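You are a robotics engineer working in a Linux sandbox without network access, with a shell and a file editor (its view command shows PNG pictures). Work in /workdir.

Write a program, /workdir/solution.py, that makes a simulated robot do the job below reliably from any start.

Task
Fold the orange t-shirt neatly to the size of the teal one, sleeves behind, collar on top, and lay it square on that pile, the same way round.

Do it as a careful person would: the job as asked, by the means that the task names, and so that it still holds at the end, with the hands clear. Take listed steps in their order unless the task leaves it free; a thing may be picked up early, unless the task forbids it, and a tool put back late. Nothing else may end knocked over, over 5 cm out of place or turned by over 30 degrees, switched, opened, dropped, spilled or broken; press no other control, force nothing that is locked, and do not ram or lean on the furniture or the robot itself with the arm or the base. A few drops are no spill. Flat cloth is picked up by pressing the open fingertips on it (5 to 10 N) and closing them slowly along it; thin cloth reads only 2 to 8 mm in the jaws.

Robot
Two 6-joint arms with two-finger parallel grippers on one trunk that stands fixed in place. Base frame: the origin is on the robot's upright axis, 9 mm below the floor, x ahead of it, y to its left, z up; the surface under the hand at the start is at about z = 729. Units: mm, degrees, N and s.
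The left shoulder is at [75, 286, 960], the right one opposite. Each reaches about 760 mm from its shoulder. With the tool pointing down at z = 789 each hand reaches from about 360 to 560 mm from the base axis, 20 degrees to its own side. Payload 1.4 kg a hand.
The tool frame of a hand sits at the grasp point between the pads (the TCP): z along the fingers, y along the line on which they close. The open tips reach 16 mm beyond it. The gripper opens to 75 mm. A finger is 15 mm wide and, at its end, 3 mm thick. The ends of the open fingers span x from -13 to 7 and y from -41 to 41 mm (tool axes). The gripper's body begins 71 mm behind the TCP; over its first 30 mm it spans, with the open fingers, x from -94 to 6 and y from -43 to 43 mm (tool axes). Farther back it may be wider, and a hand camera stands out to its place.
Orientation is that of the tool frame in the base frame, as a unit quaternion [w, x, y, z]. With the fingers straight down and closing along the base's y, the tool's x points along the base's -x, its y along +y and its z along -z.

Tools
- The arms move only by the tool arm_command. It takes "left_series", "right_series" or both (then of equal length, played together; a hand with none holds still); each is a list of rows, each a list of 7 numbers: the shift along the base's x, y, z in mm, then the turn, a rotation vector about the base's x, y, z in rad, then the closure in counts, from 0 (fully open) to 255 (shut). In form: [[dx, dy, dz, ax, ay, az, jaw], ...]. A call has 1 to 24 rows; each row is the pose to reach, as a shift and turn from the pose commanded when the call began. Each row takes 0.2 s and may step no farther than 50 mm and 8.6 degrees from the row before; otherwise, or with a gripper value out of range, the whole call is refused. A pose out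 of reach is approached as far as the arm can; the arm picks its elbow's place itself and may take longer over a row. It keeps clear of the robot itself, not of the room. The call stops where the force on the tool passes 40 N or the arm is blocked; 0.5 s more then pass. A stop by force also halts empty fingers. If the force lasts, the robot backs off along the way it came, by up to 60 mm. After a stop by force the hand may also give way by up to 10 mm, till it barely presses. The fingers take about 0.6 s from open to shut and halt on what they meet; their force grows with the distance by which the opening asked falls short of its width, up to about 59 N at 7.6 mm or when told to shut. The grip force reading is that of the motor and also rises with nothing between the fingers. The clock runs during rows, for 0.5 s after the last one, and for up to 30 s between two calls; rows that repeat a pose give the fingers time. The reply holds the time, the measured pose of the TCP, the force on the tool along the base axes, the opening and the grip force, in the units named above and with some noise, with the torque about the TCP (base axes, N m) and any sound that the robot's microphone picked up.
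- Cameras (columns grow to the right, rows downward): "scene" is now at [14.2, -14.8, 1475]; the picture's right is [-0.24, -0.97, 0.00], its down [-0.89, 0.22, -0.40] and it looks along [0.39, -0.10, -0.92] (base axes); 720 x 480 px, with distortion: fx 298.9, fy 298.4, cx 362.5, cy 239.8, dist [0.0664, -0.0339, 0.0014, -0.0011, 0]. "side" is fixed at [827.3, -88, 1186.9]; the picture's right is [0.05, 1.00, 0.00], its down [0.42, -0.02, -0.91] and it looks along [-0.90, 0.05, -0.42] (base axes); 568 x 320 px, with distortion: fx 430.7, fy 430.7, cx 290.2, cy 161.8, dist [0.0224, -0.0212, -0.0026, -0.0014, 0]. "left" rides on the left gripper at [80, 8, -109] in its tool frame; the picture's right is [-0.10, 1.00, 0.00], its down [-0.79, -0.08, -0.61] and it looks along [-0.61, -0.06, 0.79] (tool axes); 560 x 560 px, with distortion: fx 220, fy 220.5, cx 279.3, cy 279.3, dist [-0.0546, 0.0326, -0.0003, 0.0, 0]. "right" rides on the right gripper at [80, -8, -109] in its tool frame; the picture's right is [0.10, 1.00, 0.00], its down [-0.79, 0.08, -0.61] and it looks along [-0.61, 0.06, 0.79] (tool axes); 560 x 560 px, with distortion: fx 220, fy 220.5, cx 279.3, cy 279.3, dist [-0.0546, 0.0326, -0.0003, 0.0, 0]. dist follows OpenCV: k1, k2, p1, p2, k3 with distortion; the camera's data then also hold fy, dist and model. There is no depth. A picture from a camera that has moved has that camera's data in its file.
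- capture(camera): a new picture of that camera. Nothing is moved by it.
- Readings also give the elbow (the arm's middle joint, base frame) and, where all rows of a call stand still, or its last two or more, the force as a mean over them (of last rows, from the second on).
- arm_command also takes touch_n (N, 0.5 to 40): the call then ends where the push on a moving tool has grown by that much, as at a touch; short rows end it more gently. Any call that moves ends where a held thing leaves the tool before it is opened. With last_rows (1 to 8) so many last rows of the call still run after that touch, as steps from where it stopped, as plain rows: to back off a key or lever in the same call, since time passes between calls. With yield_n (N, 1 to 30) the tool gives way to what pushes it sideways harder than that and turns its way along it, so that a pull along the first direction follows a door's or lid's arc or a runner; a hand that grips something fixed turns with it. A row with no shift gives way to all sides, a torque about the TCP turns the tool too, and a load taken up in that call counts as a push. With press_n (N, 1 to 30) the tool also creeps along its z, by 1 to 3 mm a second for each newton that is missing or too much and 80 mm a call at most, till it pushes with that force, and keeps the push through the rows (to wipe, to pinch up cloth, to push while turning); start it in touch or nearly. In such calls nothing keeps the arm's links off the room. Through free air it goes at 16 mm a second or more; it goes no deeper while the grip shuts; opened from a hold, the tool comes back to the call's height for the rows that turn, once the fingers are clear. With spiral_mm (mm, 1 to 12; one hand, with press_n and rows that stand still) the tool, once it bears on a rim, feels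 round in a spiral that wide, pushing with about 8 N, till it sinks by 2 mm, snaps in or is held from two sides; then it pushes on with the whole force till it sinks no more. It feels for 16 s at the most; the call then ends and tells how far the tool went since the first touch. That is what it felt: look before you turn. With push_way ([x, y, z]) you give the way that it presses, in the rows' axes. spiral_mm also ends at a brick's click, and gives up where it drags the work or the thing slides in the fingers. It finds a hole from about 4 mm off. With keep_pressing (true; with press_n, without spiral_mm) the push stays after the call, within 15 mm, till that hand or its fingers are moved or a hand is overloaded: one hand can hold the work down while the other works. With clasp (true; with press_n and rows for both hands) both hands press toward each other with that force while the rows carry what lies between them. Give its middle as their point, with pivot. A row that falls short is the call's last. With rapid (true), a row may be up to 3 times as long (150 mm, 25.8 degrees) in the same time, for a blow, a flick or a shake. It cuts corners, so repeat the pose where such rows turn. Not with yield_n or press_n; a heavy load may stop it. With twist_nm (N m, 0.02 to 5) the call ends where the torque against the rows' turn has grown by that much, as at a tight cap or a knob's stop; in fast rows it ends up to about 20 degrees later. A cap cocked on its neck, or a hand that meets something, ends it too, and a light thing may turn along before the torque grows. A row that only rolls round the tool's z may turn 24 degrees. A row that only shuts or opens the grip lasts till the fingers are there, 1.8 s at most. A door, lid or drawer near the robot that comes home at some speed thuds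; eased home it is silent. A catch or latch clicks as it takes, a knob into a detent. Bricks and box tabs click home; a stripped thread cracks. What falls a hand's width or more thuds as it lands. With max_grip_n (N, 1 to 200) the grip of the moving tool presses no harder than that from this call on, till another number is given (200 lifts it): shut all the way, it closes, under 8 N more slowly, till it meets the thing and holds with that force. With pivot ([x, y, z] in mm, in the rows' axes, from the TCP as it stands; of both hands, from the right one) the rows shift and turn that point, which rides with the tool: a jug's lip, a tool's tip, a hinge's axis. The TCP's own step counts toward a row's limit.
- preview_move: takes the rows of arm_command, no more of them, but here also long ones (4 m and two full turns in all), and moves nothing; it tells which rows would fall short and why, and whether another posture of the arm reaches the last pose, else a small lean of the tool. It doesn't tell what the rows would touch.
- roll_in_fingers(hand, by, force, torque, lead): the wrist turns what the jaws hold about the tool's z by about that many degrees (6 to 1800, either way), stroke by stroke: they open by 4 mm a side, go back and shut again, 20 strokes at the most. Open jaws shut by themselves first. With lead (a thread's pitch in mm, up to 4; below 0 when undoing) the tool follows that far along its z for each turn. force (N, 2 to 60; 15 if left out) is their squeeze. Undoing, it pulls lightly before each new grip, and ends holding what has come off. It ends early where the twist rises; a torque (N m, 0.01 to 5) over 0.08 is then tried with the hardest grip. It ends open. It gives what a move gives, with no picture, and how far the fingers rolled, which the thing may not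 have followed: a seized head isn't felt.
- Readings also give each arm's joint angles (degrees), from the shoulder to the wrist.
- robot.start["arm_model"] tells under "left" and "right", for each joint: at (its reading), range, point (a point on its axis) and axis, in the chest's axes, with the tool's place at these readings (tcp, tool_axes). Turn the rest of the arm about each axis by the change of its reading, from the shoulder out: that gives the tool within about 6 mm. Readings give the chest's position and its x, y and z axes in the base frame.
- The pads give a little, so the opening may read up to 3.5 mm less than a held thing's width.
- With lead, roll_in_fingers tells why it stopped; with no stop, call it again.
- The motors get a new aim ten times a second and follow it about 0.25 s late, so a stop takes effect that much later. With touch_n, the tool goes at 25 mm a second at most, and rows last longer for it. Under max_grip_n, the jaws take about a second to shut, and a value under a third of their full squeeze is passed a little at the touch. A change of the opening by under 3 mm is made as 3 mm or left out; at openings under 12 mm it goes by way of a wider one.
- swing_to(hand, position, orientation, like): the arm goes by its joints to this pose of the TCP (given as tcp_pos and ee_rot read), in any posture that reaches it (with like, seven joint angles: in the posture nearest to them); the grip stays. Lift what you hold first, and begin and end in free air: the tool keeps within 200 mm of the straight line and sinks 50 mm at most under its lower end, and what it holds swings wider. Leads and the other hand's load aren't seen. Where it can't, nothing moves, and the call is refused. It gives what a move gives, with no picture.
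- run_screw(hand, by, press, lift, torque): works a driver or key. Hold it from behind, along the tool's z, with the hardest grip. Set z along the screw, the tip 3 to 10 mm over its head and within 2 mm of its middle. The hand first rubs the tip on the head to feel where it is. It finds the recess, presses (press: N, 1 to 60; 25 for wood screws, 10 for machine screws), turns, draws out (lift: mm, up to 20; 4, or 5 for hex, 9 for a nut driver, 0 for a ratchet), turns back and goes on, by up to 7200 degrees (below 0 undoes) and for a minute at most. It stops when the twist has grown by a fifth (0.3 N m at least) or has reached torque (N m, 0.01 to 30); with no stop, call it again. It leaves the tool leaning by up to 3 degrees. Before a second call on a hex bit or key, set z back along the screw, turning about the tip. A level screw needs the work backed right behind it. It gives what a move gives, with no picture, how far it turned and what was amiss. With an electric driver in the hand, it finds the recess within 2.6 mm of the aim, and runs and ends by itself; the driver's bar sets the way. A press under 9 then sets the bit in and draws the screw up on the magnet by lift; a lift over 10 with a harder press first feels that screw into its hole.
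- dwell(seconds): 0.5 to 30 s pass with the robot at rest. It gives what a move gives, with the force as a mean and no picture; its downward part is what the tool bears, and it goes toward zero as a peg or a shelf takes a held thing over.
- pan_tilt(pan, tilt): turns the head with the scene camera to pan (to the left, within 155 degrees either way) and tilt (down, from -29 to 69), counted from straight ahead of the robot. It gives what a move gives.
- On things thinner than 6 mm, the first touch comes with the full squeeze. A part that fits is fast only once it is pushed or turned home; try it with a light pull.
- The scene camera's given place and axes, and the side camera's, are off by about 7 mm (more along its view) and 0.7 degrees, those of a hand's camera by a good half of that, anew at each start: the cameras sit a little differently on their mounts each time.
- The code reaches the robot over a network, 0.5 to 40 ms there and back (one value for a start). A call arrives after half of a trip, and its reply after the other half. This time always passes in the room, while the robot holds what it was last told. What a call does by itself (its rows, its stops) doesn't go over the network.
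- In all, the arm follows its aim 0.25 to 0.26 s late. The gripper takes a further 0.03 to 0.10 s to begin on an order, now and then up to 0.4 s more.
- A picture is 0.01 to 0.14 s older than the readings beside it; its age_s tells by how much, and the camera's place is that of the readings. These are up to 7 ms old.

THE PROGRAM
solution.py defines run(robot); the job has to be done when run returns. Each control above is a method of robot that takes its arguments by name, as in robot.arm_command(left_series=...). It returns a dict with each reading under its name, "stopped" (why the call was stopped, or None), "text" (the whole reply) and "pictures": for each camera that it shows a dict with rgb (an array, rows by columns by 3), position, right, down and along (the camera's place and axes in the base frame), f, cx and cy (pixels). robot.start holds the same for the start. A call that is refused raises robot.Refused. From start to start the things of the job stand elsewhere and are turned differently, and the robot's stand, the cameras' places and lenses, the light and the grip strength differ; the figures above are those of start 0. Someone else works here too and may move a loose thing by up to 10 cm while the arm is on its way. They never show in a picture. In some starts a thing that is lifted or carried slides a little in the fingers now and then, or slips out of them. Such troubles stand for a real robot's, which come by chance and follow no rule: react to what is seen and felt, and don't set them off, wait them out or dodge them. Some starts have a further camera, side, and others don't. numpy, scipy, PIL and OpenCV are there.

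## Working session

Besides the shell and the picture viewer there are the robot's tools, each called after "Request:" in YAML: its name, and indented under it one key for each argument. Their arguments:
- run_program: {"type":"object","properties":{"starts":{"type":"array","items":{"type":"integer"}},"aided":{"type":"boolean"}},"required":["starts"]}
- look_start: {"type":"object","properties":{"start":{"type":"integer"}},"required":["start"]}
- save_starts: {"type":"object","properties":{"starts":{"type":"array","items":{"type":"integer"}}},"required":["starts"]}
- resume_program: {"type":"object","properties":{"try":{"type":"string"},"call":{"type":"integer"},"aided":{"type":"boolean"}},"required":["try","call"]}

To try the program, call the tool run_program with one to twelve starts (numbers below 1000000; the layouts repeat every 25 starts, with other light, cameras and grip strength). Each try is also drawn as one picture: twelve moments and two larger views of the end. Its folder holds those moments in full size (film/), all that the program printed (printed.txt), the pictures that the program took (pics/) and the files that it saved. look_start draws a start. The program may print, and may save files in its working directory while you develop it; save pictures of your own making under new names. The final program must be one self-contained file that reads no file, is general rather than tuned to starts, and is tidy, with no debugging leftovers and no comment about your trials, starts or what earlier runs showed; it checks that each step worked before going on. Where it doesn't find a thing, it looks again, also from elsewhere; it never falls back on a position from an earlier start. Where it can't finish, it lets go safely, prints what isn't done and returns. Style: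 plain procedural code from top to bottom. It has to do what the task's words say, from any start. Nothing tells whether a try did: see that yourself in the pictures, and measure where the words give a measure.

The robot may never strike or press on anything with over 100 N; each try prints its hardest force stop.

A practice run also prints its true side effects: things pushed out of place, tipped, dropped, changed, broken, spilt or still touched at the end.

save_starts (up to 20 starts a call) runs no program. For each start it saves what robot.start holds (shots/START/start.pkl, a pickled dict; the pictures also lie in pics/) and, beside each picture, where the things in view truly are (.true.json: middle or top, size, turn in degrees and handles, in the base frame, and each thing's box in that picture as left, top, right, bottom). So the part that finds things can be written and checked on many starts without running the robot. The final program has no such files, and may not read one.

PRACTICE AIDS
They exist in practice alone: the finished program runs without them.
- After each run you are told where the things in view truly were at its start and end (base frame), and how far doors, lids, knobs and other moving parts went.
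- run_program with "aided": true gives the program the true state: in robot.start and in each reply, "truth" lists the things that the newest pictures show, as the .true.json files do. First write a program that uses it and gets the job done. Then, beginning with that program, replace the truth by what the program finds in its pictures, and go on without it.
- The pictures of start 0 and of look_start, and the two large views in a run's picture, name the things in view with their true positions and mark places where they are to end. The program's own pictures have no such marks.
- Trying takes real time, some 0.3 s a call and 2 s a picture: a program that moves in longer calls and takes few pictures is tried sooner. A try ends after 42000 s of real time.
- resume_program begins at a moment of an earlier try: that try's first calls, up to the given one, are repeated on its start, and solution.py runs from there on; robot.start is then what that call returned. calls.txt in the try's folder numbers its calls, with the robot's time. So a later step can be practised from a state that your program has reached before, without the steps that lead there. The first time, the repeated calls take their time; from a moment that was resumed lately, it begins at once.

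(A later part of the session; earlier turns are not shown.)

View /workdir/tmp/m.png

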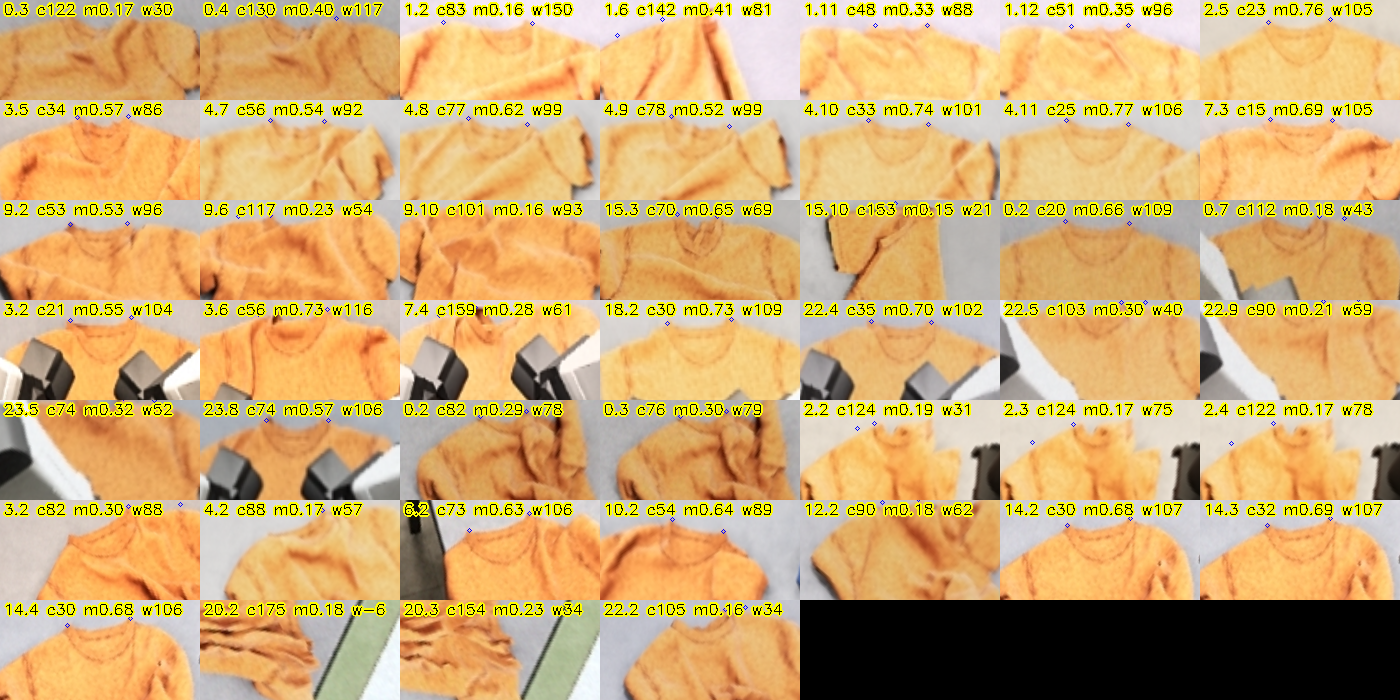

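```bash
cd /workdir/dev; ls; wc -l *.py
```

```text
S.py
a_motion.py
b_vision.py
build.sh
c_hands.py
common.py
d_steps.py
dbg.py
edit.py
fake.py
lay.py
layouts.pkl
old
quiet.py
show.py
steps.py
tv.py
v1.py
v2.py
v3.py
v4.py
v5.py
v6.py
v7.py
v8.py
v9.py
x_fling.py
x_head.py
x_survey.py
x_y.py
   47 S.py
  204 a_motion.py
  242 b_vision.py
  196 c_hands.py
   36 common.py
  330 d_steps.py
   38 dbg.py
   13 edit.py
   32 fake.py
   16 lay.py
    9 quiet.py
    9 show.py
   14 steps.py
   11 tv.py
   16 v1.py
    8 v2.py
    9 v3.py
    8 v4.py
   11 v5.py
   13 v6.py
   12 v7.py
   16 v8.py
   11 v9.py
   45 x_fling.py
   31 x_head.py
   23 x_survey.py
   29 x_y.py
 1429 total
```

```bash
cd /workdir/dev; cat a_motion.py
```

```text
"""Folds the orange t-shirt and lays it on the pile of folded shirts.

Lengths are in mm, angles in degrees, places in the robot's base frame.
"""
import itertools

import cv2
import numpy as np
from scipy import ndimage
from scipy.optimize import least_squares
from scipy.spatial.transform import Rotation

# ---------------------------------------------------------------- the robot

HANDS = ("left", "right")
SIDE = {"left": 1.0, "right": -1.0}
UP = np.array([0.0, 0.0, 1.0])
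BASE = {"left": np.array([60.0, 300.0, 960.0]), "right": np.array([60.0, -300.0, 960.0])}
SHOULDER_OUT, UPPER_ARM, FOREARM, FOREARM_BEND = 20.0, 264.0, 252.3, 13.76
WRIST, TOOL, TOOL_OFFSET = 74.0, 166.3, 44.0
JOINT_LOW = np.array([-140.0, -85.0, 28.0, -86.0, -84.0, -115.0])
JOINT_HIGH = np.array([140.0, 115.0, 165.0, 86.0, 84.0, 115.0])
TIP = np.array([-3.0, 0.0, 13.0])  # middle of the fingertips, in tool axes
# The hand's bulk as balls (x, y, z in tool axes, radius): fingers, body, wrist, camera.
HAND_BALLS = np.array([[0, 0, -10, 14], [-15, 0, -45, 30], [-44, 0, -85, 52], [-44, 0, -125, 36],
                       [-44, 0, -170, 48], [80, 0, -109, 24], [30, 0, -100, 12]], float)
SHELF_MIDDLE = np.array([-50.0, 0.0, 863.0])  # the shelf that carries the arms
SHELF_HALF = np.array([200.0, 420.0, 30.0])


# ---------------------------------------------------------------- geometry

def unit(v):
    return v / (np.linalg.norm(v, axis=-1, keepdims=True) + 1e-12)


def wrap(angle):
    return (angle + 180.0) % 360.0 - 180.0


def heading(v):
    return np.degrees(np.arctan2(v[..., 1], v[..., 0]))


def way(angle):
    return np.stack([np.cos(np.radians(angle)), np.sin(np.radians(angle))], -1)


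def at(xy, z):
    return np.array([xy[0], xy[1], z], float)


def over(value, limit=0.0):
    return np.maximum(0.0, value - limit)


def placed(points, pose):
    """Points (to the left, ahead) of a frame (x, y, heading), as places on the table."""
    points, pose = np.asarray(points, float), np.asarray(pose, float)
    return (pose[..., :2] + points[..., :1] * way(pose[..., 2] + 90)
            + points[..., 1:2] * way(pose[..., 2]))


def local(places, pose):
    """The reverse of placed."""
    return (places - pose[:2]) @ np.stack([way(pose[2] + 90), way(pose[2])], -1)


def angle_between(rots, others):
    """The turn from each orientation of one stack to each of another."""
    trace = rots.reshape(-1, 9) @ others.reshape(-1, 9).T
    return np.degrees(np.arccos(np.clip((trace - 1) / 2, -1, 1)))


def turned(axis, angle):
    return Rotation.from_rotvec(np.multiply.outer(angle, axis), degrees=True).as_matrix()


def tool_rot(yaw, lean=0.0, bank=0.0):
    """Fingers down, the back of the hand facing yaw; the tips lean that way, and bank to its left."""
    yaw, lean, bank = np.broadcast_arrays(yaw, lean, bank)
    angles = np.stack([yaw, 180.0 - lean, -bank], -1).reshape(-1, 3)
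    return Rotation.from_euler("ZYX", angles, degrees=True).as_matrix().reshape(yaw.shape + (3, 3))


def joints_for(hand, pos, rot):
    """Joint angles for a stack of tool poses; beyond reach the elbow angle leaves its range."""
    x, z = rot[..., 0], rot[..., 2]
    wrist = pos - TOOL * z - TOOL_OFFSET * x - BASE[hand]
    yaw = np.arctan2(wrist[..., 1], wrist[..., 0])
    out = np.stack([np.cos(yaw), np.sin(yaw), 0 * yaw], -1)
    pitch = np.arctan2((z * out).sum(-1), z[..., 2]) % (2 * np.pi)
    bank = np.arcsin(np.clip((z * np.cross(UP, out)).sum(-1), -1, 1))
    r = np.hypot(wrist[..., 0], wrist[..., 1]) - SHOULDER_OUT - WRIST * np.sin(pitch)
    h = wrist[..., 2] - WRIST * np.cos(pitch)
    c = (r * r + h * h - UPPER_ARM ** 2 - FOREARM ** 2) / (2 * UPPER_ARM * FOREARM)
    bend = np.arccos(np.clip(c, -1, 1)) - over(c, 1)
    shoulder = np.arctan2(r, h) - np.arctan2(FOREARM * np.sin(bend), UPPER_ARM + FOREARM * np.cos(bend))
    elbow = bend + np.radians(FOREARM_BEND)
    x0 = np.cos(pitch)[..., None] * out - np.sin(pitch)[..., None] * UP
    roll = np.arctan2((np.cross(x0, x) * z).sum(-1), (x0 * x).sum(-1))
    return np.degrees(np.stack([yaw, shoulder, elbow, pitch - shoulder - elbow, bank, roll], -1))


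def pose_for(hand, joints):
    """The tool pose at these joint angles."""
    yaw, shoulder, elbow, flex, bank, roll = np.radians(joints)
    out = np.array([np.cos(yaw), np.sin(yaw), 0])
    pitch = shoulder + elbow + flex
    slopes = np.array([shoulder, shoulder + elbow - np.radians(FOREARM_BEND), pitch, pitch + np.pi / 2])
    upper, fore, link, x0 = np.outer(np.sin(slopes), out) + np.outer(np.cos(slopes), UP)
    wrist = BASE[hand] + SHOULDER_OUT * out + UPPER_ARM * upper + FOREARM * fore + WRIST * link
    z = np.cos(bank) * link + np.sin(bank) * np.cross(UP, out)
    x = np.cos(roll) * x0 + np.sin(roll) * np.cross(z, x0)
    return wrist + TOOL * z + TOOL_OFFSET * x, np.stack([x, np.cross(z, x), z], -1)


def joint_room(hand, pos, rot):
    """How far the tightest joint is from its end."""
    joints = joints_for(hand, pos, rot)
    return np.minimum(joints - JOINT_LOW, JOINT_HIGH - joints).min(-1)


def ball_places(pos, rot):
    return pos[..., None, :] + np.einsum("...ij,kj->...ki", rot, HAND_BALLS[:, :3])


# ---------------------------------------------------------------- moving the arms
# A stance is (place of the TCP, orientation, opening). job["aim"] holds each hand's commanded one.

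def measured(job, hand):
    w, x, y, z = job["reply"][hand + "_ee_rot"]
    return np.array(job["reply"][hand + "_tcp_pos"], float), Rotation.from_quat([x, y, z, w]).as_matrix()


def tip_of(stance):
    return stance[0] + stance[1] @ TIP


def stance_at(tip, rot, gap):
    return tip - rot @ TIP, rot, gap


def rows_needed(start, goal, step, turn):
    share = max(np.linalg.norm(goal[0] - start[0]) / step, angle_between(start[1], goal[1]).item() / turn)
    return max(1, int(np.ceil(share)))


def line(start, goal, rows):
    """Evenly spaced stances that lead from one stance to another."""
    turn = Rotation.from_matrix(goal[1] @ start[1].T).as_rotvec()
    return [(start[0] + (goal[0] - start[0]) * s, Rotation.from_rotvec(turn * s).as_matrix() @ start[1], goal[2])
            for s in np.arange(1, rows + 1) / rows]


def play(job, paths):
    """Takes the hands through equally long lists of stances. False if the robot stopped on the way."""
    rows = {hand: [job["aim"][hand]] for hand in paths}
    for goals in zip(*paths.values()):
        count = max(rows_needed(rows[hand][-1], goal, 125, 22) for hand, goal in zip(paths, goals))
        for hand, goal in zip(paths, goals):
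            rows[hand] += line(rows[hand][-1], goal, count)
    series = {}
    for hand, (first, *rest) in rows.items():
        series[hand + "_series"] = [
            np.r_[pos - first[0], Rotation.from_matrix(rot @ first[1].T).as_rotvec(),
                  np.clip(255 * (1 - gap / 75), 0, 255)].tolist() for pos, rot, gap in rest[:24]]
    reply = job["reply"] = job["robot"].arm_command(**series, rapid=True)
    job["aim"].update({hand: path[:25][-1] for hand, path in rows.items()})
    miss = max(np.linalg.norm(measured(job, hand)[0] - job["aim"][hand][0]) for hand in rows)
    if reply["stopped"] or ("out of reach" in reply["text"] and miss > 40):
        job["aim"].update({hand: (*measured(job, hand), job["aim"][hand][2]) for hand in rows})
        job["adrift"].update(rows)
        return False
    rest = {hand: path[25:] for hand, path in rows.items() if len(path) > 25}
    return not rest or play(job, rest)


def set_gap(job, hands, gap):
    return play(job, {hand: [(*job["aim"][hand][:2], gap)] for hand in hands})


def travel(job, goals):
    """Moves through free air, by the joints, to a stance for each hand."""
    starts = {hand: joints_for(hand, *job["aim"][hand][:2]) for hand in goals}
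    ends = {hand: joints_for(hand, *goals[hand][:2]) for hand in goals}
    pace = np.array([12, 12, 12, 18, 18, 20])
    count = 1 + int(max(np.linalg.norm((ends[hand] - starts[hand]) / pace) for hand in goals))
    return play(job, {hand: [(*pose_for(hand, joints), goals[hand][2])
                             for joints in np.linspace(starts[hand], ends[hand], count + 1)[1:]]
                      for hand in goals})


def park(job):
    """Takes the open hands out of the scene camera's view of the table."""
    goals = {hand: (*pose_for(hand, [SIDE[hand] * 62, 0, 100, 70, 0, 0]), job["aim"][hand][2])
             for hand in HANDS if job["aim"][hand][2] > 0}
    if not travel(job, goals):
        travel(job, goals)
    for hand in sorted(job["adrift"] & set(goals)):
        x, y, z, w = Rotation.from_matrix(goals[hand][1]).as_quat().tolist()
        job["reply"] = job["robot"].swing_to(hand=hand, position=goals[hand][0].tolist(), orientation=[w, x, y, z])
        job["aim"][hand] = goals[hand]
        job["adrift"].remove(hand)
```

```bash
cd /workdir/dev; cat b_vision.py
```

```text
# ---------------------------------------------------------------- seeing
# Pictures are redrawn as plan views: GRID holds the place on the table of each of their cells.

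CELL = 2.0
CORNER = np.array([-200.0, -1000.0])
GRID = CORNER + CELL * np.stack(np.meshgrid(np.arange(750), np.arange(1000)), -1)


def project(picture, points):
    """The pixels at which a camera sees these points."""
    d = np.asarray(points, float) - picture["position"]
    depth = np.maximum(d @ picture["along"], 1e-3)
    x, y = d @ picture["right"] / depth, d @ picture["down"] / depth
    k1, k2, p1, p2, k3 = picture.get("dist", np.zeros(5))
    r2 = x * x + y * y
    radial = 1 + k1 * r2 + k2 * r2 ** 2 + k3 * r2 ** 3
    u = x * radial + 2 * p1 * x * y + p2 * (r2 + 2 * x * x)
    v = y * radial + p1 * (r2 + 2 * y * y) + 2 * p2 * x * y
    pixels = np.stack([picture["f"] * u + picture["cx"], picture.get("fy", picture["f"]) * v + picture["cy"]], -1)
    pixels[r2 > 2.6] = -1000
    return pixels


def resample(picture, places, height):
    """The colours that the picture shows at a grid of places on a level plane."""
    pixels = project(picture, np.dstack([places, np.full(places.shape[:2], height)])).astype(np.float32)
    return cv2.remap(picture["rgb"], pixels[..., 0], pixels[..., 1], cv2.INTER_LINEAR).astype(np.float32)


def corrected(picture, fix):
    """The picture with its camera shifted and turned by fix, given in the camera's own axes."""
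    axes = np.stack([picture["right"], picture["down"], picture["along"]], -1)
    right, down, along = (axes @ Rotation.from_rotvec(fix[3:6], degrees=True).as_matrix()).T
    return dict(picture, position=picture["position"] + axes @ fix[:3], right=right, down=down, along=along)


def look(job):
    return corrected(job["robot"].capture(camera="scene")["pictures"]["scene"], job["camera_fix"])


def find_fingertip(picture, pos, rot, side):
    """Where one open fingertip should be, the pixel at which it shows, and how clearly it does."""
    tip = pos + rot @ [5, side * 39, 15]
    end, root = project(picture, [tip, pos + rot @ [-12, side * 43, -25]])
    along = unit(end - root)
    back = -np.arange(1.0, 7.0)
    flank = 2 - back / 4
    probes = (np.outer(np.r_[back, back, back, 1.5, 2.5], along)
              + np.outer(np.r_[0 * back, flank, -flank, 0, 0], [-along[1], along[0]]))
    shifts = np.arange(-15, 15.1, 0.5)
    tries = end + np.stack(np.meshgrid(shifts, shifts), -1).reshape(-1, 2)
    light = np.log(picture["rgb"].max(-1).astype(np.float32) + 25)
    seen = ndimage.map_coordinates(light, (tries[:, None] + probes).T[::-1], order=1, mode="nearest")
    finger, one_side, other_side, beyond = np.split(seen, [6, 12, 18])
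    score = (np.minimum(one_side, other_side) - finger).mean(0) + beyond.min(0) - finger[:2].mean(0)
    return tip, tries[score.argmax()], score.max()


def is_orange(rgb):
    red, green, blue = np.moveaxis(rgb, -1, 0)
    return (red - blue > 0.2 * (red + blue + 20)) & (red > 1.08 * green)


def is_teal(rgb):
    red, green, blue = np.moveaxis(rgb, -1, 0)
    return (green - red > 0.12 * (green + red + 20)) & (abs(green - blue) < 0.55 * (green - red)) & (green > 90)


def behind_shelf(picture, places, height):
    """Which places the shelf hides from the scene camera, with a margin."""
    eye = picture["position"]
    share = (eye[2] - SHELF_MIDDLE[2] - SHELF_HALF[2]) / (eye[2] - height)
    return (abs(eye[:2] + share * (places - eye[:2]) - SHELF_MIDDLE[:2]) < SHELF_HALF[:2] + 22).all(-1)


def largest_outline(mask, least_area):
    contours = cv2.findContours(mask.astype(np.uint8), cv2.RETR_EXTERNAL, cv2.CHAIN_APPROX_NONE)[0]
    contours = [c for c in contours if cv2.contourArea(c) * CELL ** 2 > least_area]
    return CORNER + CELL * max(contours, key=cv2.contourArea)[:, 0] if contours else None


def distance_to(points, polygon):
    """How far each point is from the polygon's edge."""
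    edges = np.roll(polygon, -1, 0) - polygon
    offsets = points[:, None] - polygon
    share = np.clip((offsets * edges).sum(-1) / ((edges ** 2).sum(-1) + 1e-9), 0, 1)
    return np.linalg.norm(offsets - share[..., None] * edges, axis=-1).min(1)


def outside_box(places, pose, size):
    """How far places lie outside a rectangle about a pose; negative inside it."""
    beyond = abs(local(places, pose)) - np.asarray(size) / 2
    return np.linalg.norm(over(beyond), axis=-1) - over(-beyond.max(-1))


def mirrored(half):
    half = np.array(half, float)
    return np.vstack([half, half[::-1] * [-1, 1]])


TABLE_SIZE = (1275.0, 700.0)
PILE_HEIGHT = 42.0
PILE_SIZE = np.array([184.0, 222.0])
FOLDED_SHAPE = mirrored([(45, -111), (81, -106), (87, -40), (88, 76), (82, 86), (61, 93), (49, 103), (39, 96), (15, 92)])


def find_pile(job, picture):
    """The pile's pose (its middle and the heading of its collar), or None."""
    height = job["table_z"] + PILE_HEIGHT - 8
    outline = largest_outline(is_teal(resample(picture, GRID, height)), 4000)
    if outline is None:
        return None
    edge = outline[~behind_shelf(picture, outline, height)][::2]
    fits = [least_squares(lambda pose: distance_to(local(edge, pose), FOLDED_SHAPE), np.r_[middle, angle],
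                          loss="cauchy", f_scale=3, max_nfev=30)
            for angle in range(0, 360, 30) for middle in (edge.mean(0), edge.mean(0) - 60 * way(angle))]
    best = min(fits, key=lambda fit: fit.cost)
    return np.r_[best.x[:2], wrap(best.x[2])] if np.percentile(best.fun, 75) < 8 else None


def find_table(job, picture):
    """The pose of the table-sized rectangle that best covers the plain surface round the pile."""
    steps = 8.0 * np.arange(-170, 171)
    offsets = np.stack(np.meshgrid(steps, steps), -1)
    places = job["pile"][:2] + offsets
    view = resample(dict(picture, rgb=cv2.GaussianBlur(picture["rgb"], (0, 0), 1.5)), places, job["table_z"])
    seen = view.any(-1) & ~behind_shelf(picture, places, job["table_z"])
    light = np.log(view + 20)
    tint = light - light.mean(-1, keepdims=True)
    near_pile = seen & ~is_orange(view) & (abs(outside_box(places, job["pile"], PILE_SIZE) - 90) < 40)
    off_tint = np.linalg.norm(tint - np.median(tint[near_pile], 0), axis=-1)
    grain = ndimage.uniform_filter(np.hypot(*np.gradient(light.mean(-1))), 3)
    plain = np.exp(-(off_tint / 0.05) ** 2 - (grain / 0.03) ** 2)
    plain = np.where(seen, plain, 0.4).astype(np.float32)
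    best_score, best_pose = -1.0, None
    for angle in np.arange(-90, 90, 1.0):
        cells = ((placed(offsets, [0, 0, angle]) - steps[0]) / 8).astype(np.float32)
        score = cv2.blur(cv2.remap(plain, cells[..., 0], cells[..., 1], cv2.INTER_LINEAR),
                         [round(size / 8) for size in TABLE_SIZE], borderType=cv2.BORDER_CONSTANT)
        if score.max() > best_score:
            middle = placed(offsets.reshape(-1, 2)[score.argmax()], np.r_[job["pile"][:2], angle])
            best_score, best_pose = score.max(), np.r_[middle, angle]
    return best_pose


def find_shirt(job, picture, height=6.0):
    """The outline of the orange shirt, taken to lie this high over the table, or None."""
    on_table = outside_box(GRID, job["table"], TABLE_SIZE) < 15
    mask = is_orange(resample(picture, GRID, job["table_z"] + height)) & on_table
    return largest_outline(ndimage.binary_opening(mask, np.ones((2, 2))), 3000)


# The flat shirt: u to the left of its middle line, v up from the hem.
SHIRT_LENGTH, SHIRT_WIDTH = 428.0, 302.0
NECK_MARKS = mirrored([(6, -12), (18, -11), (29, -9), (39, -4), (47, 0), (54, -7), (62, -15), (76, -19), (92, -23),
                       (108, -27)])


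def find_neck(outline, expected):
    """The pose between the two points of the collar, near the expected one, and their distance; or None."""
    polygon = cv2.approxPolyDP(outline.astype(np.float32), 1.2, True)[:, 0]
    level = edge_along(outline, expected, 0, True)
    middle = sides_at(outline, expected, level - np.array([80, 110, 140])).mean()

    def misses(guess):
        widening, left_slope, right_slope = guess[3:]
        u, v = NECK_MARKS.T
        marks = np.c_[u + widening * np.clip(u / 47, -1, 1), v + (left_slope * over(u, 60) + right_slope * over(-u, 60)) / 50]
        return np.r_[distance_to(placed(marks, guess), polygon), guess[3:] / 3, (guess[2] - expected[2]) / 4,
                     np.full(4, (local(guess[:2], expected)[0] - middle) / 12)]

    fits = [least_squares(misses, np.r_[placed([u, edge_along(outline, expected, u, True) + 10], expected), expected[2], 0, 0, 0],
                          loss="soft_l1", f_scale=3, max_nfev=30) for u in middle + np.arange(-45, 46, 15)]
    best = min(fits, key=lambda fit: fit.cost)
    return (best.x[:3], 94 + 2 * best.x[3], best.cost)


def collar_mark(picture, neck, height):
    """How clearly the deep seam of the front collar shows below the pose between the collar's points."""
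    across, down = np.meshgrid(np.arange(-100.0, 101, 2), np.arange(0.0, 141, 2))
    light = np.log(resample(picture, placed(np.dstack([across, -down]), neck), height).sum(-1) + 10)
    dark = cv2.GaussianBlur(light, (0, 0), 2.5) - cv2.GaussianBlur(light, (0, 0), 1)
    dark = np.tanh(dark / (3 * np.median(abs(dark[15:, 20:-20])) + 1e-4))
    marks = []
    for width, depth in itertools.product((19, 21, 23, 25), (18, 24, 30)):
        seam = np.zeros((19, 51), np.float32)
        cv2.ellipse(seam, (25, 18 - depth), (width, depth), 0, 0, 180, 1.0)
        marks.append(cv2.matchTemplate(dark, seam / seam.sum(), cv2.TM_CCORR)[10:26, 19:32].max())
    return max(marks)


def find_corners(outline):
    """The outline's outward corners and, for each, the direction that leads into the cloth."""
    ahead, behind = (unit(np.roll(outline, shift, 0) - outline) for shift in (14, -14))
    sharpness = ndimage.gaussian_filter1d((ahead * behind).sum(-1), 1.5, mode="wrap")
    inward = unit(ahead + behind)
    peaks = (sharpness > -0.72) & (sharpness == ndimage.maximum_filter1d(sharpness, 17, mode="wrap"))
    return [(outline[k], inward[k]) for k in np.flatnonzero(peaks)
            if depth_in(outline, outline[k] + 8 * inward[k]) > 0]


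def depth_in(outline, place):
    return cv2.pointPolygonTest(outline.astype(np.float32), place.tolist(), True)


HEM_MARKS = mirrored([(20, 0), (60, 0), (100, 0), (149, 55), (149, 90), (149, 125), (149, 160)])


def find_hem(outline):
    """The pose of the hem's middle and its left and right corner, if the shirt's lower part lies open; or None."""
    polygon = cv2.approxPolyDP(outline.astype(np.float32), 1.5, True)[:, 0]

    def misses(guess):
        shear, narrowing = guess[3:]
        marks = HEM_MARKS @ [[1 - narrowing, shear], [0, 1]] - [0, 170]
        u, v = (local(outline[::8], guess) + [0, 170]).T
        jutting = np.minimum(over(np.maximum(abs(u) - 155, shear * u - v - 8)), over(170, v))
        return np.r_[distance_to(placed(marks, guess), polygon), 25 * shear, 120 * narrowing, jutting / 3]

    fits = [least_squares(misses, np.r_[placed([0, shift], np.r_[outline.mean(0), angle]), angle, 0, 0],
                          loss="soft_l1", f_scale=7, max_nfev=30, x_scale=[1, 1, 0.4, 0.01, 0.01])
            for angle in range(0, 360, 30) for shift in (-40, 10)]
    best = min(fits, key=lambda fit: fit.cost)
    pose = np.r_[placed([0, -170], best.x), wrap(best.x[2])]
    corners = [outline[np.argmax(local(outline, pose) @ [side, -1])] for side in (1, -1)]
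    return (pose, np.array(corners)) if best.cost < 220 else None


def edge_along(outline, pose, u, far):
    """Where the line at u of this frame meets the outline at its near or far end (as v)."""
    points = local(outline, pose)
    crossing = points[abs(points[:, 0] - u) < abs(points[:, 0] - u).min() + 3, 1]
    return crossing.max() if far else crossing.min()


def sides_at(outline, pose, levels):
    """The right and left edge (as u) of the outline at each level v of this frame."""
    u, v = local(outline, pose).T
    bands = [u[abs(v - level) < abs(v - level).min() + 4] for level in levels]
    return np.array([(band.min(), band.max()) for band in bands])
```

```bash
cd /workdir/dev; cat c_hands.py
```

```text
# ---------------------------------------------------------------- handling cloth
# A route is a list of points (u, v, height over the table) for a fingertip, in the frame of a pose.

def every(*values):
    """All combinations of the values, one to a row."""
    return np.stack(np.meshgrid(*values), -1).reshape(-1, len(values)).astype(float)


WRIST_ANGLES = every(np.arange(-49, 106, 7), np.arange(-36, 37, 12), np.arange(-110, 111, 10))
WRIST_TURNS = tool_rot(0, WRIST_ANGLES[:, 0], WRIST_ANGLES[:, 1]) @ turned(UP, WRIST_ANGLES[:, 2])
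GRIP_YAWS, GRIP_LEANS = every(np.arange(-180, 180, 5), np.arange(-35, 46, 5)).T
GRIP_ROTS = tool_rot(GRIP_YAWS, GRIP_LEANS)
LAY_POSES = every(np.arange(220, 761, 20), np.arange(-420, 421, 20), np.arange(-180, 180, 5))


def above(job, place, height):
    return at(place, job["table_z"] + height)


def strain(job, hand, tip, rots):
    """A penalty for orientations that bring a joint near its end or the hand near shelf, table or pile."""
    pos = tip - rots @ TIP
    balls, radii = ball_places(pos, rots), HAND_BALLS[:, 3]
    shelf = np.linalg.norm(over(abs(balls - SHELF_MIDDLE), SHELF_HALF), axis=-1) - radii
    ground = job["table_z"] + PILE_HEIGHT * (outside_box(balls[..., :2], job["pile"], PILE_SIZE) < radii)
    height = (balls[..., 2] - radii - ground)[..., 2:]
    return 40 * over(4, joint_room(hand, pos, rots)) + 20 * over(24, shelf.min(-1)) + 20 * over(4, height.min(-1))


def reachable_path(job, hand, wishes):
    """Stances that follow the wished fingertip places exactly and their orientations as well as the arm can."""
    rots, cost, layers = job["aim"][hand][1][None], np.zeros(1), []
    for tip, wished, _ in wishes:
        options = np.concatenate([turned(UP, heading(tip - BASE[hand])) @ WRIST_TURNS, wished[None]])
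        own = strain(job, hand, tip, options) + angle_between(options, wished)[:, 0]
        best = np.argsort(own)[:350]
        step = angle_between(options[best], rots)
        total = cost + 0.08 * step ** 2 + 5 * over(step, 20) + 1000 * over(step, 45)
        rots, cost = options[best], total.min(1) + own[best]
        layers.append((rots, total.argmin(1)))
    choice, path = cost.argmin(), []
    for (tip, _, gap), (rots, before) in zip(wishes[::-1], layers[::-1]):
        path.insert(0, stance_at(tip, rots[choice], gap))
        choice = before[choice]
    return path


def carry(job, waypoints, steps):
    """Takes the fingertips through waypoints (place, wished orientation), each leg at its step per row."""
    wishes = {hand: [(tip_of(job["aim"][hand]), *job["aim"][hand][1:])] for hand in waypoints}
    for leg, step in enumerate(steps):
        goals = {hand: (*points[leg], job["aim"][hand][2]) for hand, points in waypoints.items()}
        count = max(rows_needed(wishes[hand][-1], goals[hand], step, 12) for hand in goals)
        for hand in goals:
            wishes[hand] += line(wishes[hand][-1], goals[hand], count)
    return play(job, {hand: reachable_path(job, hand, path[1:]) for hand, path in wishes.items()})


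def holds(job, hand):
    return job["aim"][hand][2] == 0 and job["reply"][hand + "_grip_width"] > 0.6


def follow(job, pose, routes, rots, steps):
    """Carries the cloth along routes. False if a hand lost it or was stopped."""
    waypoints = {hand: [(above(job, place, max(point[2], ground_at(job, place) + 12)), rots[hand])
                        for place, point in zip(placed(route, pose), route)] for hand, route in routes.items()}
    return carry(job, waypoints, steps) and all(holds(job, hand) for hand in routes)


def choose_grips(job, spots, weight):
    """For each hand's (place, heading to close along): the cost and the grips (place, orientation)."""
    options = []
    for hand, (place, axis) in spots.items():
        cost = (strain(job, hand, above(job, place, 0), GRIP_ROTS) + strain(job, hand, above(job, place, 50), GRIP_ROTS)
                + weight * abs(wrap(2 * (GRIP_YAWS + 90 - axis))) / 2 + 0.02 * GRIP_LEANS ** 2
                + 0.1 * abs(wrap(GRIP_YAWS + SIDE[hand] * 50)))
        best = np.argsort(cost)[:120]
        rots = GRIP_ROTS[best]
        options.append((cost[best], rots, ball_places(above(job, place, 0) - rots @ TIP, rots)))
    total = options[0][0]
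    if len(spots) == 2:
        apart = np.linalg.norm(options[0][2][:, None, :, None] - options[1][2][None, :, None], axis=-1)
        room = (apart - HAND_BALLS[:, 3, None] - HAND_BALLS[:, 3]).min((2, 3))
        total = (total[:, None] + options[1][0] + 10 * over(50, room)
                 + crossing_cost(spots["left"][0], spots["right"][0], 140))
    picks = np.unravel_index(total.argmin(), total.shape)
    return total.min(), {hand: (spots[hand][0], option[1][k]) for hand, option, k in zip(spots, options, picks)}


def grips_for(job, spots, weight):
    """Gives one or two spots to the hands that suit them best, in the spots' order. None if out of reach."""
    cost, grips = min((choose_grips(job, dict(zip(hands, spots)), weight)
                       for hands in itertools.permutations(HANDS, len(spots))), key=lambda choice: choice[0])
    return grips if cost < 260 else None


def crossing_cost(left, right, room=210):
    """A penalty for places of the two hands at which one comes near or across the other's arm."""
    cost = 0
    for hand, own, other in (("left", left, right), ("right", right, left)):
        arm = unit(own - BASE[hand][:2])
        apart = other - own
        aside = SIDE[hand] * (arm[..., 1] * apart[..., 0] - arm[..., 0] * apart[..., 1])
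        cost = cost + 3 * over(room, aside + 0.5 * over((arm * apart).sum(-1)))
    return cost


def reach_cost(hand, places, height=None):
    """A penalty for places where a hand can hardly hold cloth at this height, or (no height) pinch it."""
    far = 590 if height is None else np.interp(height, [0, 100, 240, 430, 560], [670, 720, 745, 725, 660])
    distance = np.linalg.norm(places - BASE[hand][:2], axis=-1)
    near = 275 if height is None else 245
    return (0.3 * over(distance, far - 60) + 2 * over(distance, far) + 6 * over(distance, far + 30)
            + 3 * over(near, places[..., 0]) + 2 * over(near, distance))


def pinch_cost(one, other):
    """A penalty for two places that the hands can hardly pinch together."""
    return np.minimum(*(reach_cost("left", left) + reach_cost("right", right) + crossing_cost(left, right)
                        for left, right in ((one, other), (other, one))))


def free_room(job, places):
    """How far places are from the table's edge and from the pile."""
    return np.minimum(-outside_box(places, job["table"], TABLE_SIZE), outside_box(places, job["pile"], PILE_SIZE))


def ground_cost(job, footprint):
    """For each of LAY_POSES, a penalty for points (u, v) of the cloth that come near the pile or the table's edge."""
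    cost = 0
    for point in footprint:
        places = placed(point, LAY_POSES)
        cost = cost + (over(40, outside_box(places, job["pile"], PILE_SIZE)) ** 2
                       + 0.3 * over(30 + outside_box(places, job["table"], TABLE_SIZE)) ** 2)
    return np.sqrt(cost)


def route_cost(job, routes):
    """For each of LAY_POSES, a penalty for routes that the hands can hardly follow."""
    cost = 0
    for points in zip(*routes.values()):
        places = {hand: placed(point, LAY_POSES) for hand, point in zip(routes, points)}
        cost = cost + sum(reach_cost(hand, places[hand], point[2]) for hand, point in zip(routes, points))
        if len(places) == 2:
            cost += crossing_cost(places["left"], places["right"], 180)
    return cost


def ground_at(job, place):
    return PILE_HEIGHT if outside_box(place, job["pile"], PILE_SIZE) < 10 else 0.0


def pinch(job, grips, gap, outline):
    """Presses the open fingertips on the cloth and shuts them. True if every hand holds it."""
    hover = {}
    for hand, (place, rot) in grips.items():
        tip = above(job, place, 135)
        options = np.concatenate([turned(UP, heading(tip - BASE[hand])) @ WRIST_TURNS, rot[None]])
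        best = np.argmin(strain(job, hand, tip, options) + angle_between(options, rot)[:, 0])
        hover[hand] = stance_at(tip, options[best], gap)
    if not travel(job, hover) or has_moved(job, outline):
        park(job)
        return False
    waypoints = {}
    for hand, (place, rot) in grips.items():
        waypoints[hand] = [(above(job, place, ground_at(job, place) + height), rot) for height in (50, 24)]
    pressed = {}
    for hand, (place, rot) in grips.items():
        give = 19 * (np.linalg.norm(place - BASE[hand][:2]) / 450) ** 2  # of the soft arm, under about 7 N
        pressed[hand] = [stance_at(above(job, place, ground_at(job, place) + height), rot, gap)
                         for height in (16, 9, 3, 3 - give / 2, 3 - give)]
    if carry(job, waypoints, [45, 26]) and play(job, pressed) and set_gap(job, grips, 0):
        if all(holds(job, hand) for hand in grips):
            return True
    let_go(job, grips)
    return False


def has_moved(job, outline):
    """Whether the shirt now shows where it did not lie before."""
    now = find_shirt(job, look(job))
    return now is not None and np.mean([depth_in(outline, place) < -8 for place in now[::5]]) > 0.08


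def let_go(job, hands, gap=32):
    """Opens the hands, draws them up out of the cloth and parks both arms."""
    set_gap(job, hands, gap)
    waypoints = {}
    for hand in hands:
        tip, rot = tip_of(job["aim"][hand]), job["aim"][hand][1]
        clear = tip + 60 * unit(UP - rot[:, 2])
        waypoints[hand] = [(clear, rot), (np.maximum(clear, [290, -np.inf, job["table_z"] + 170]), rot)]
    carry(job, waypoints, [25, 60])
    park(job)
```

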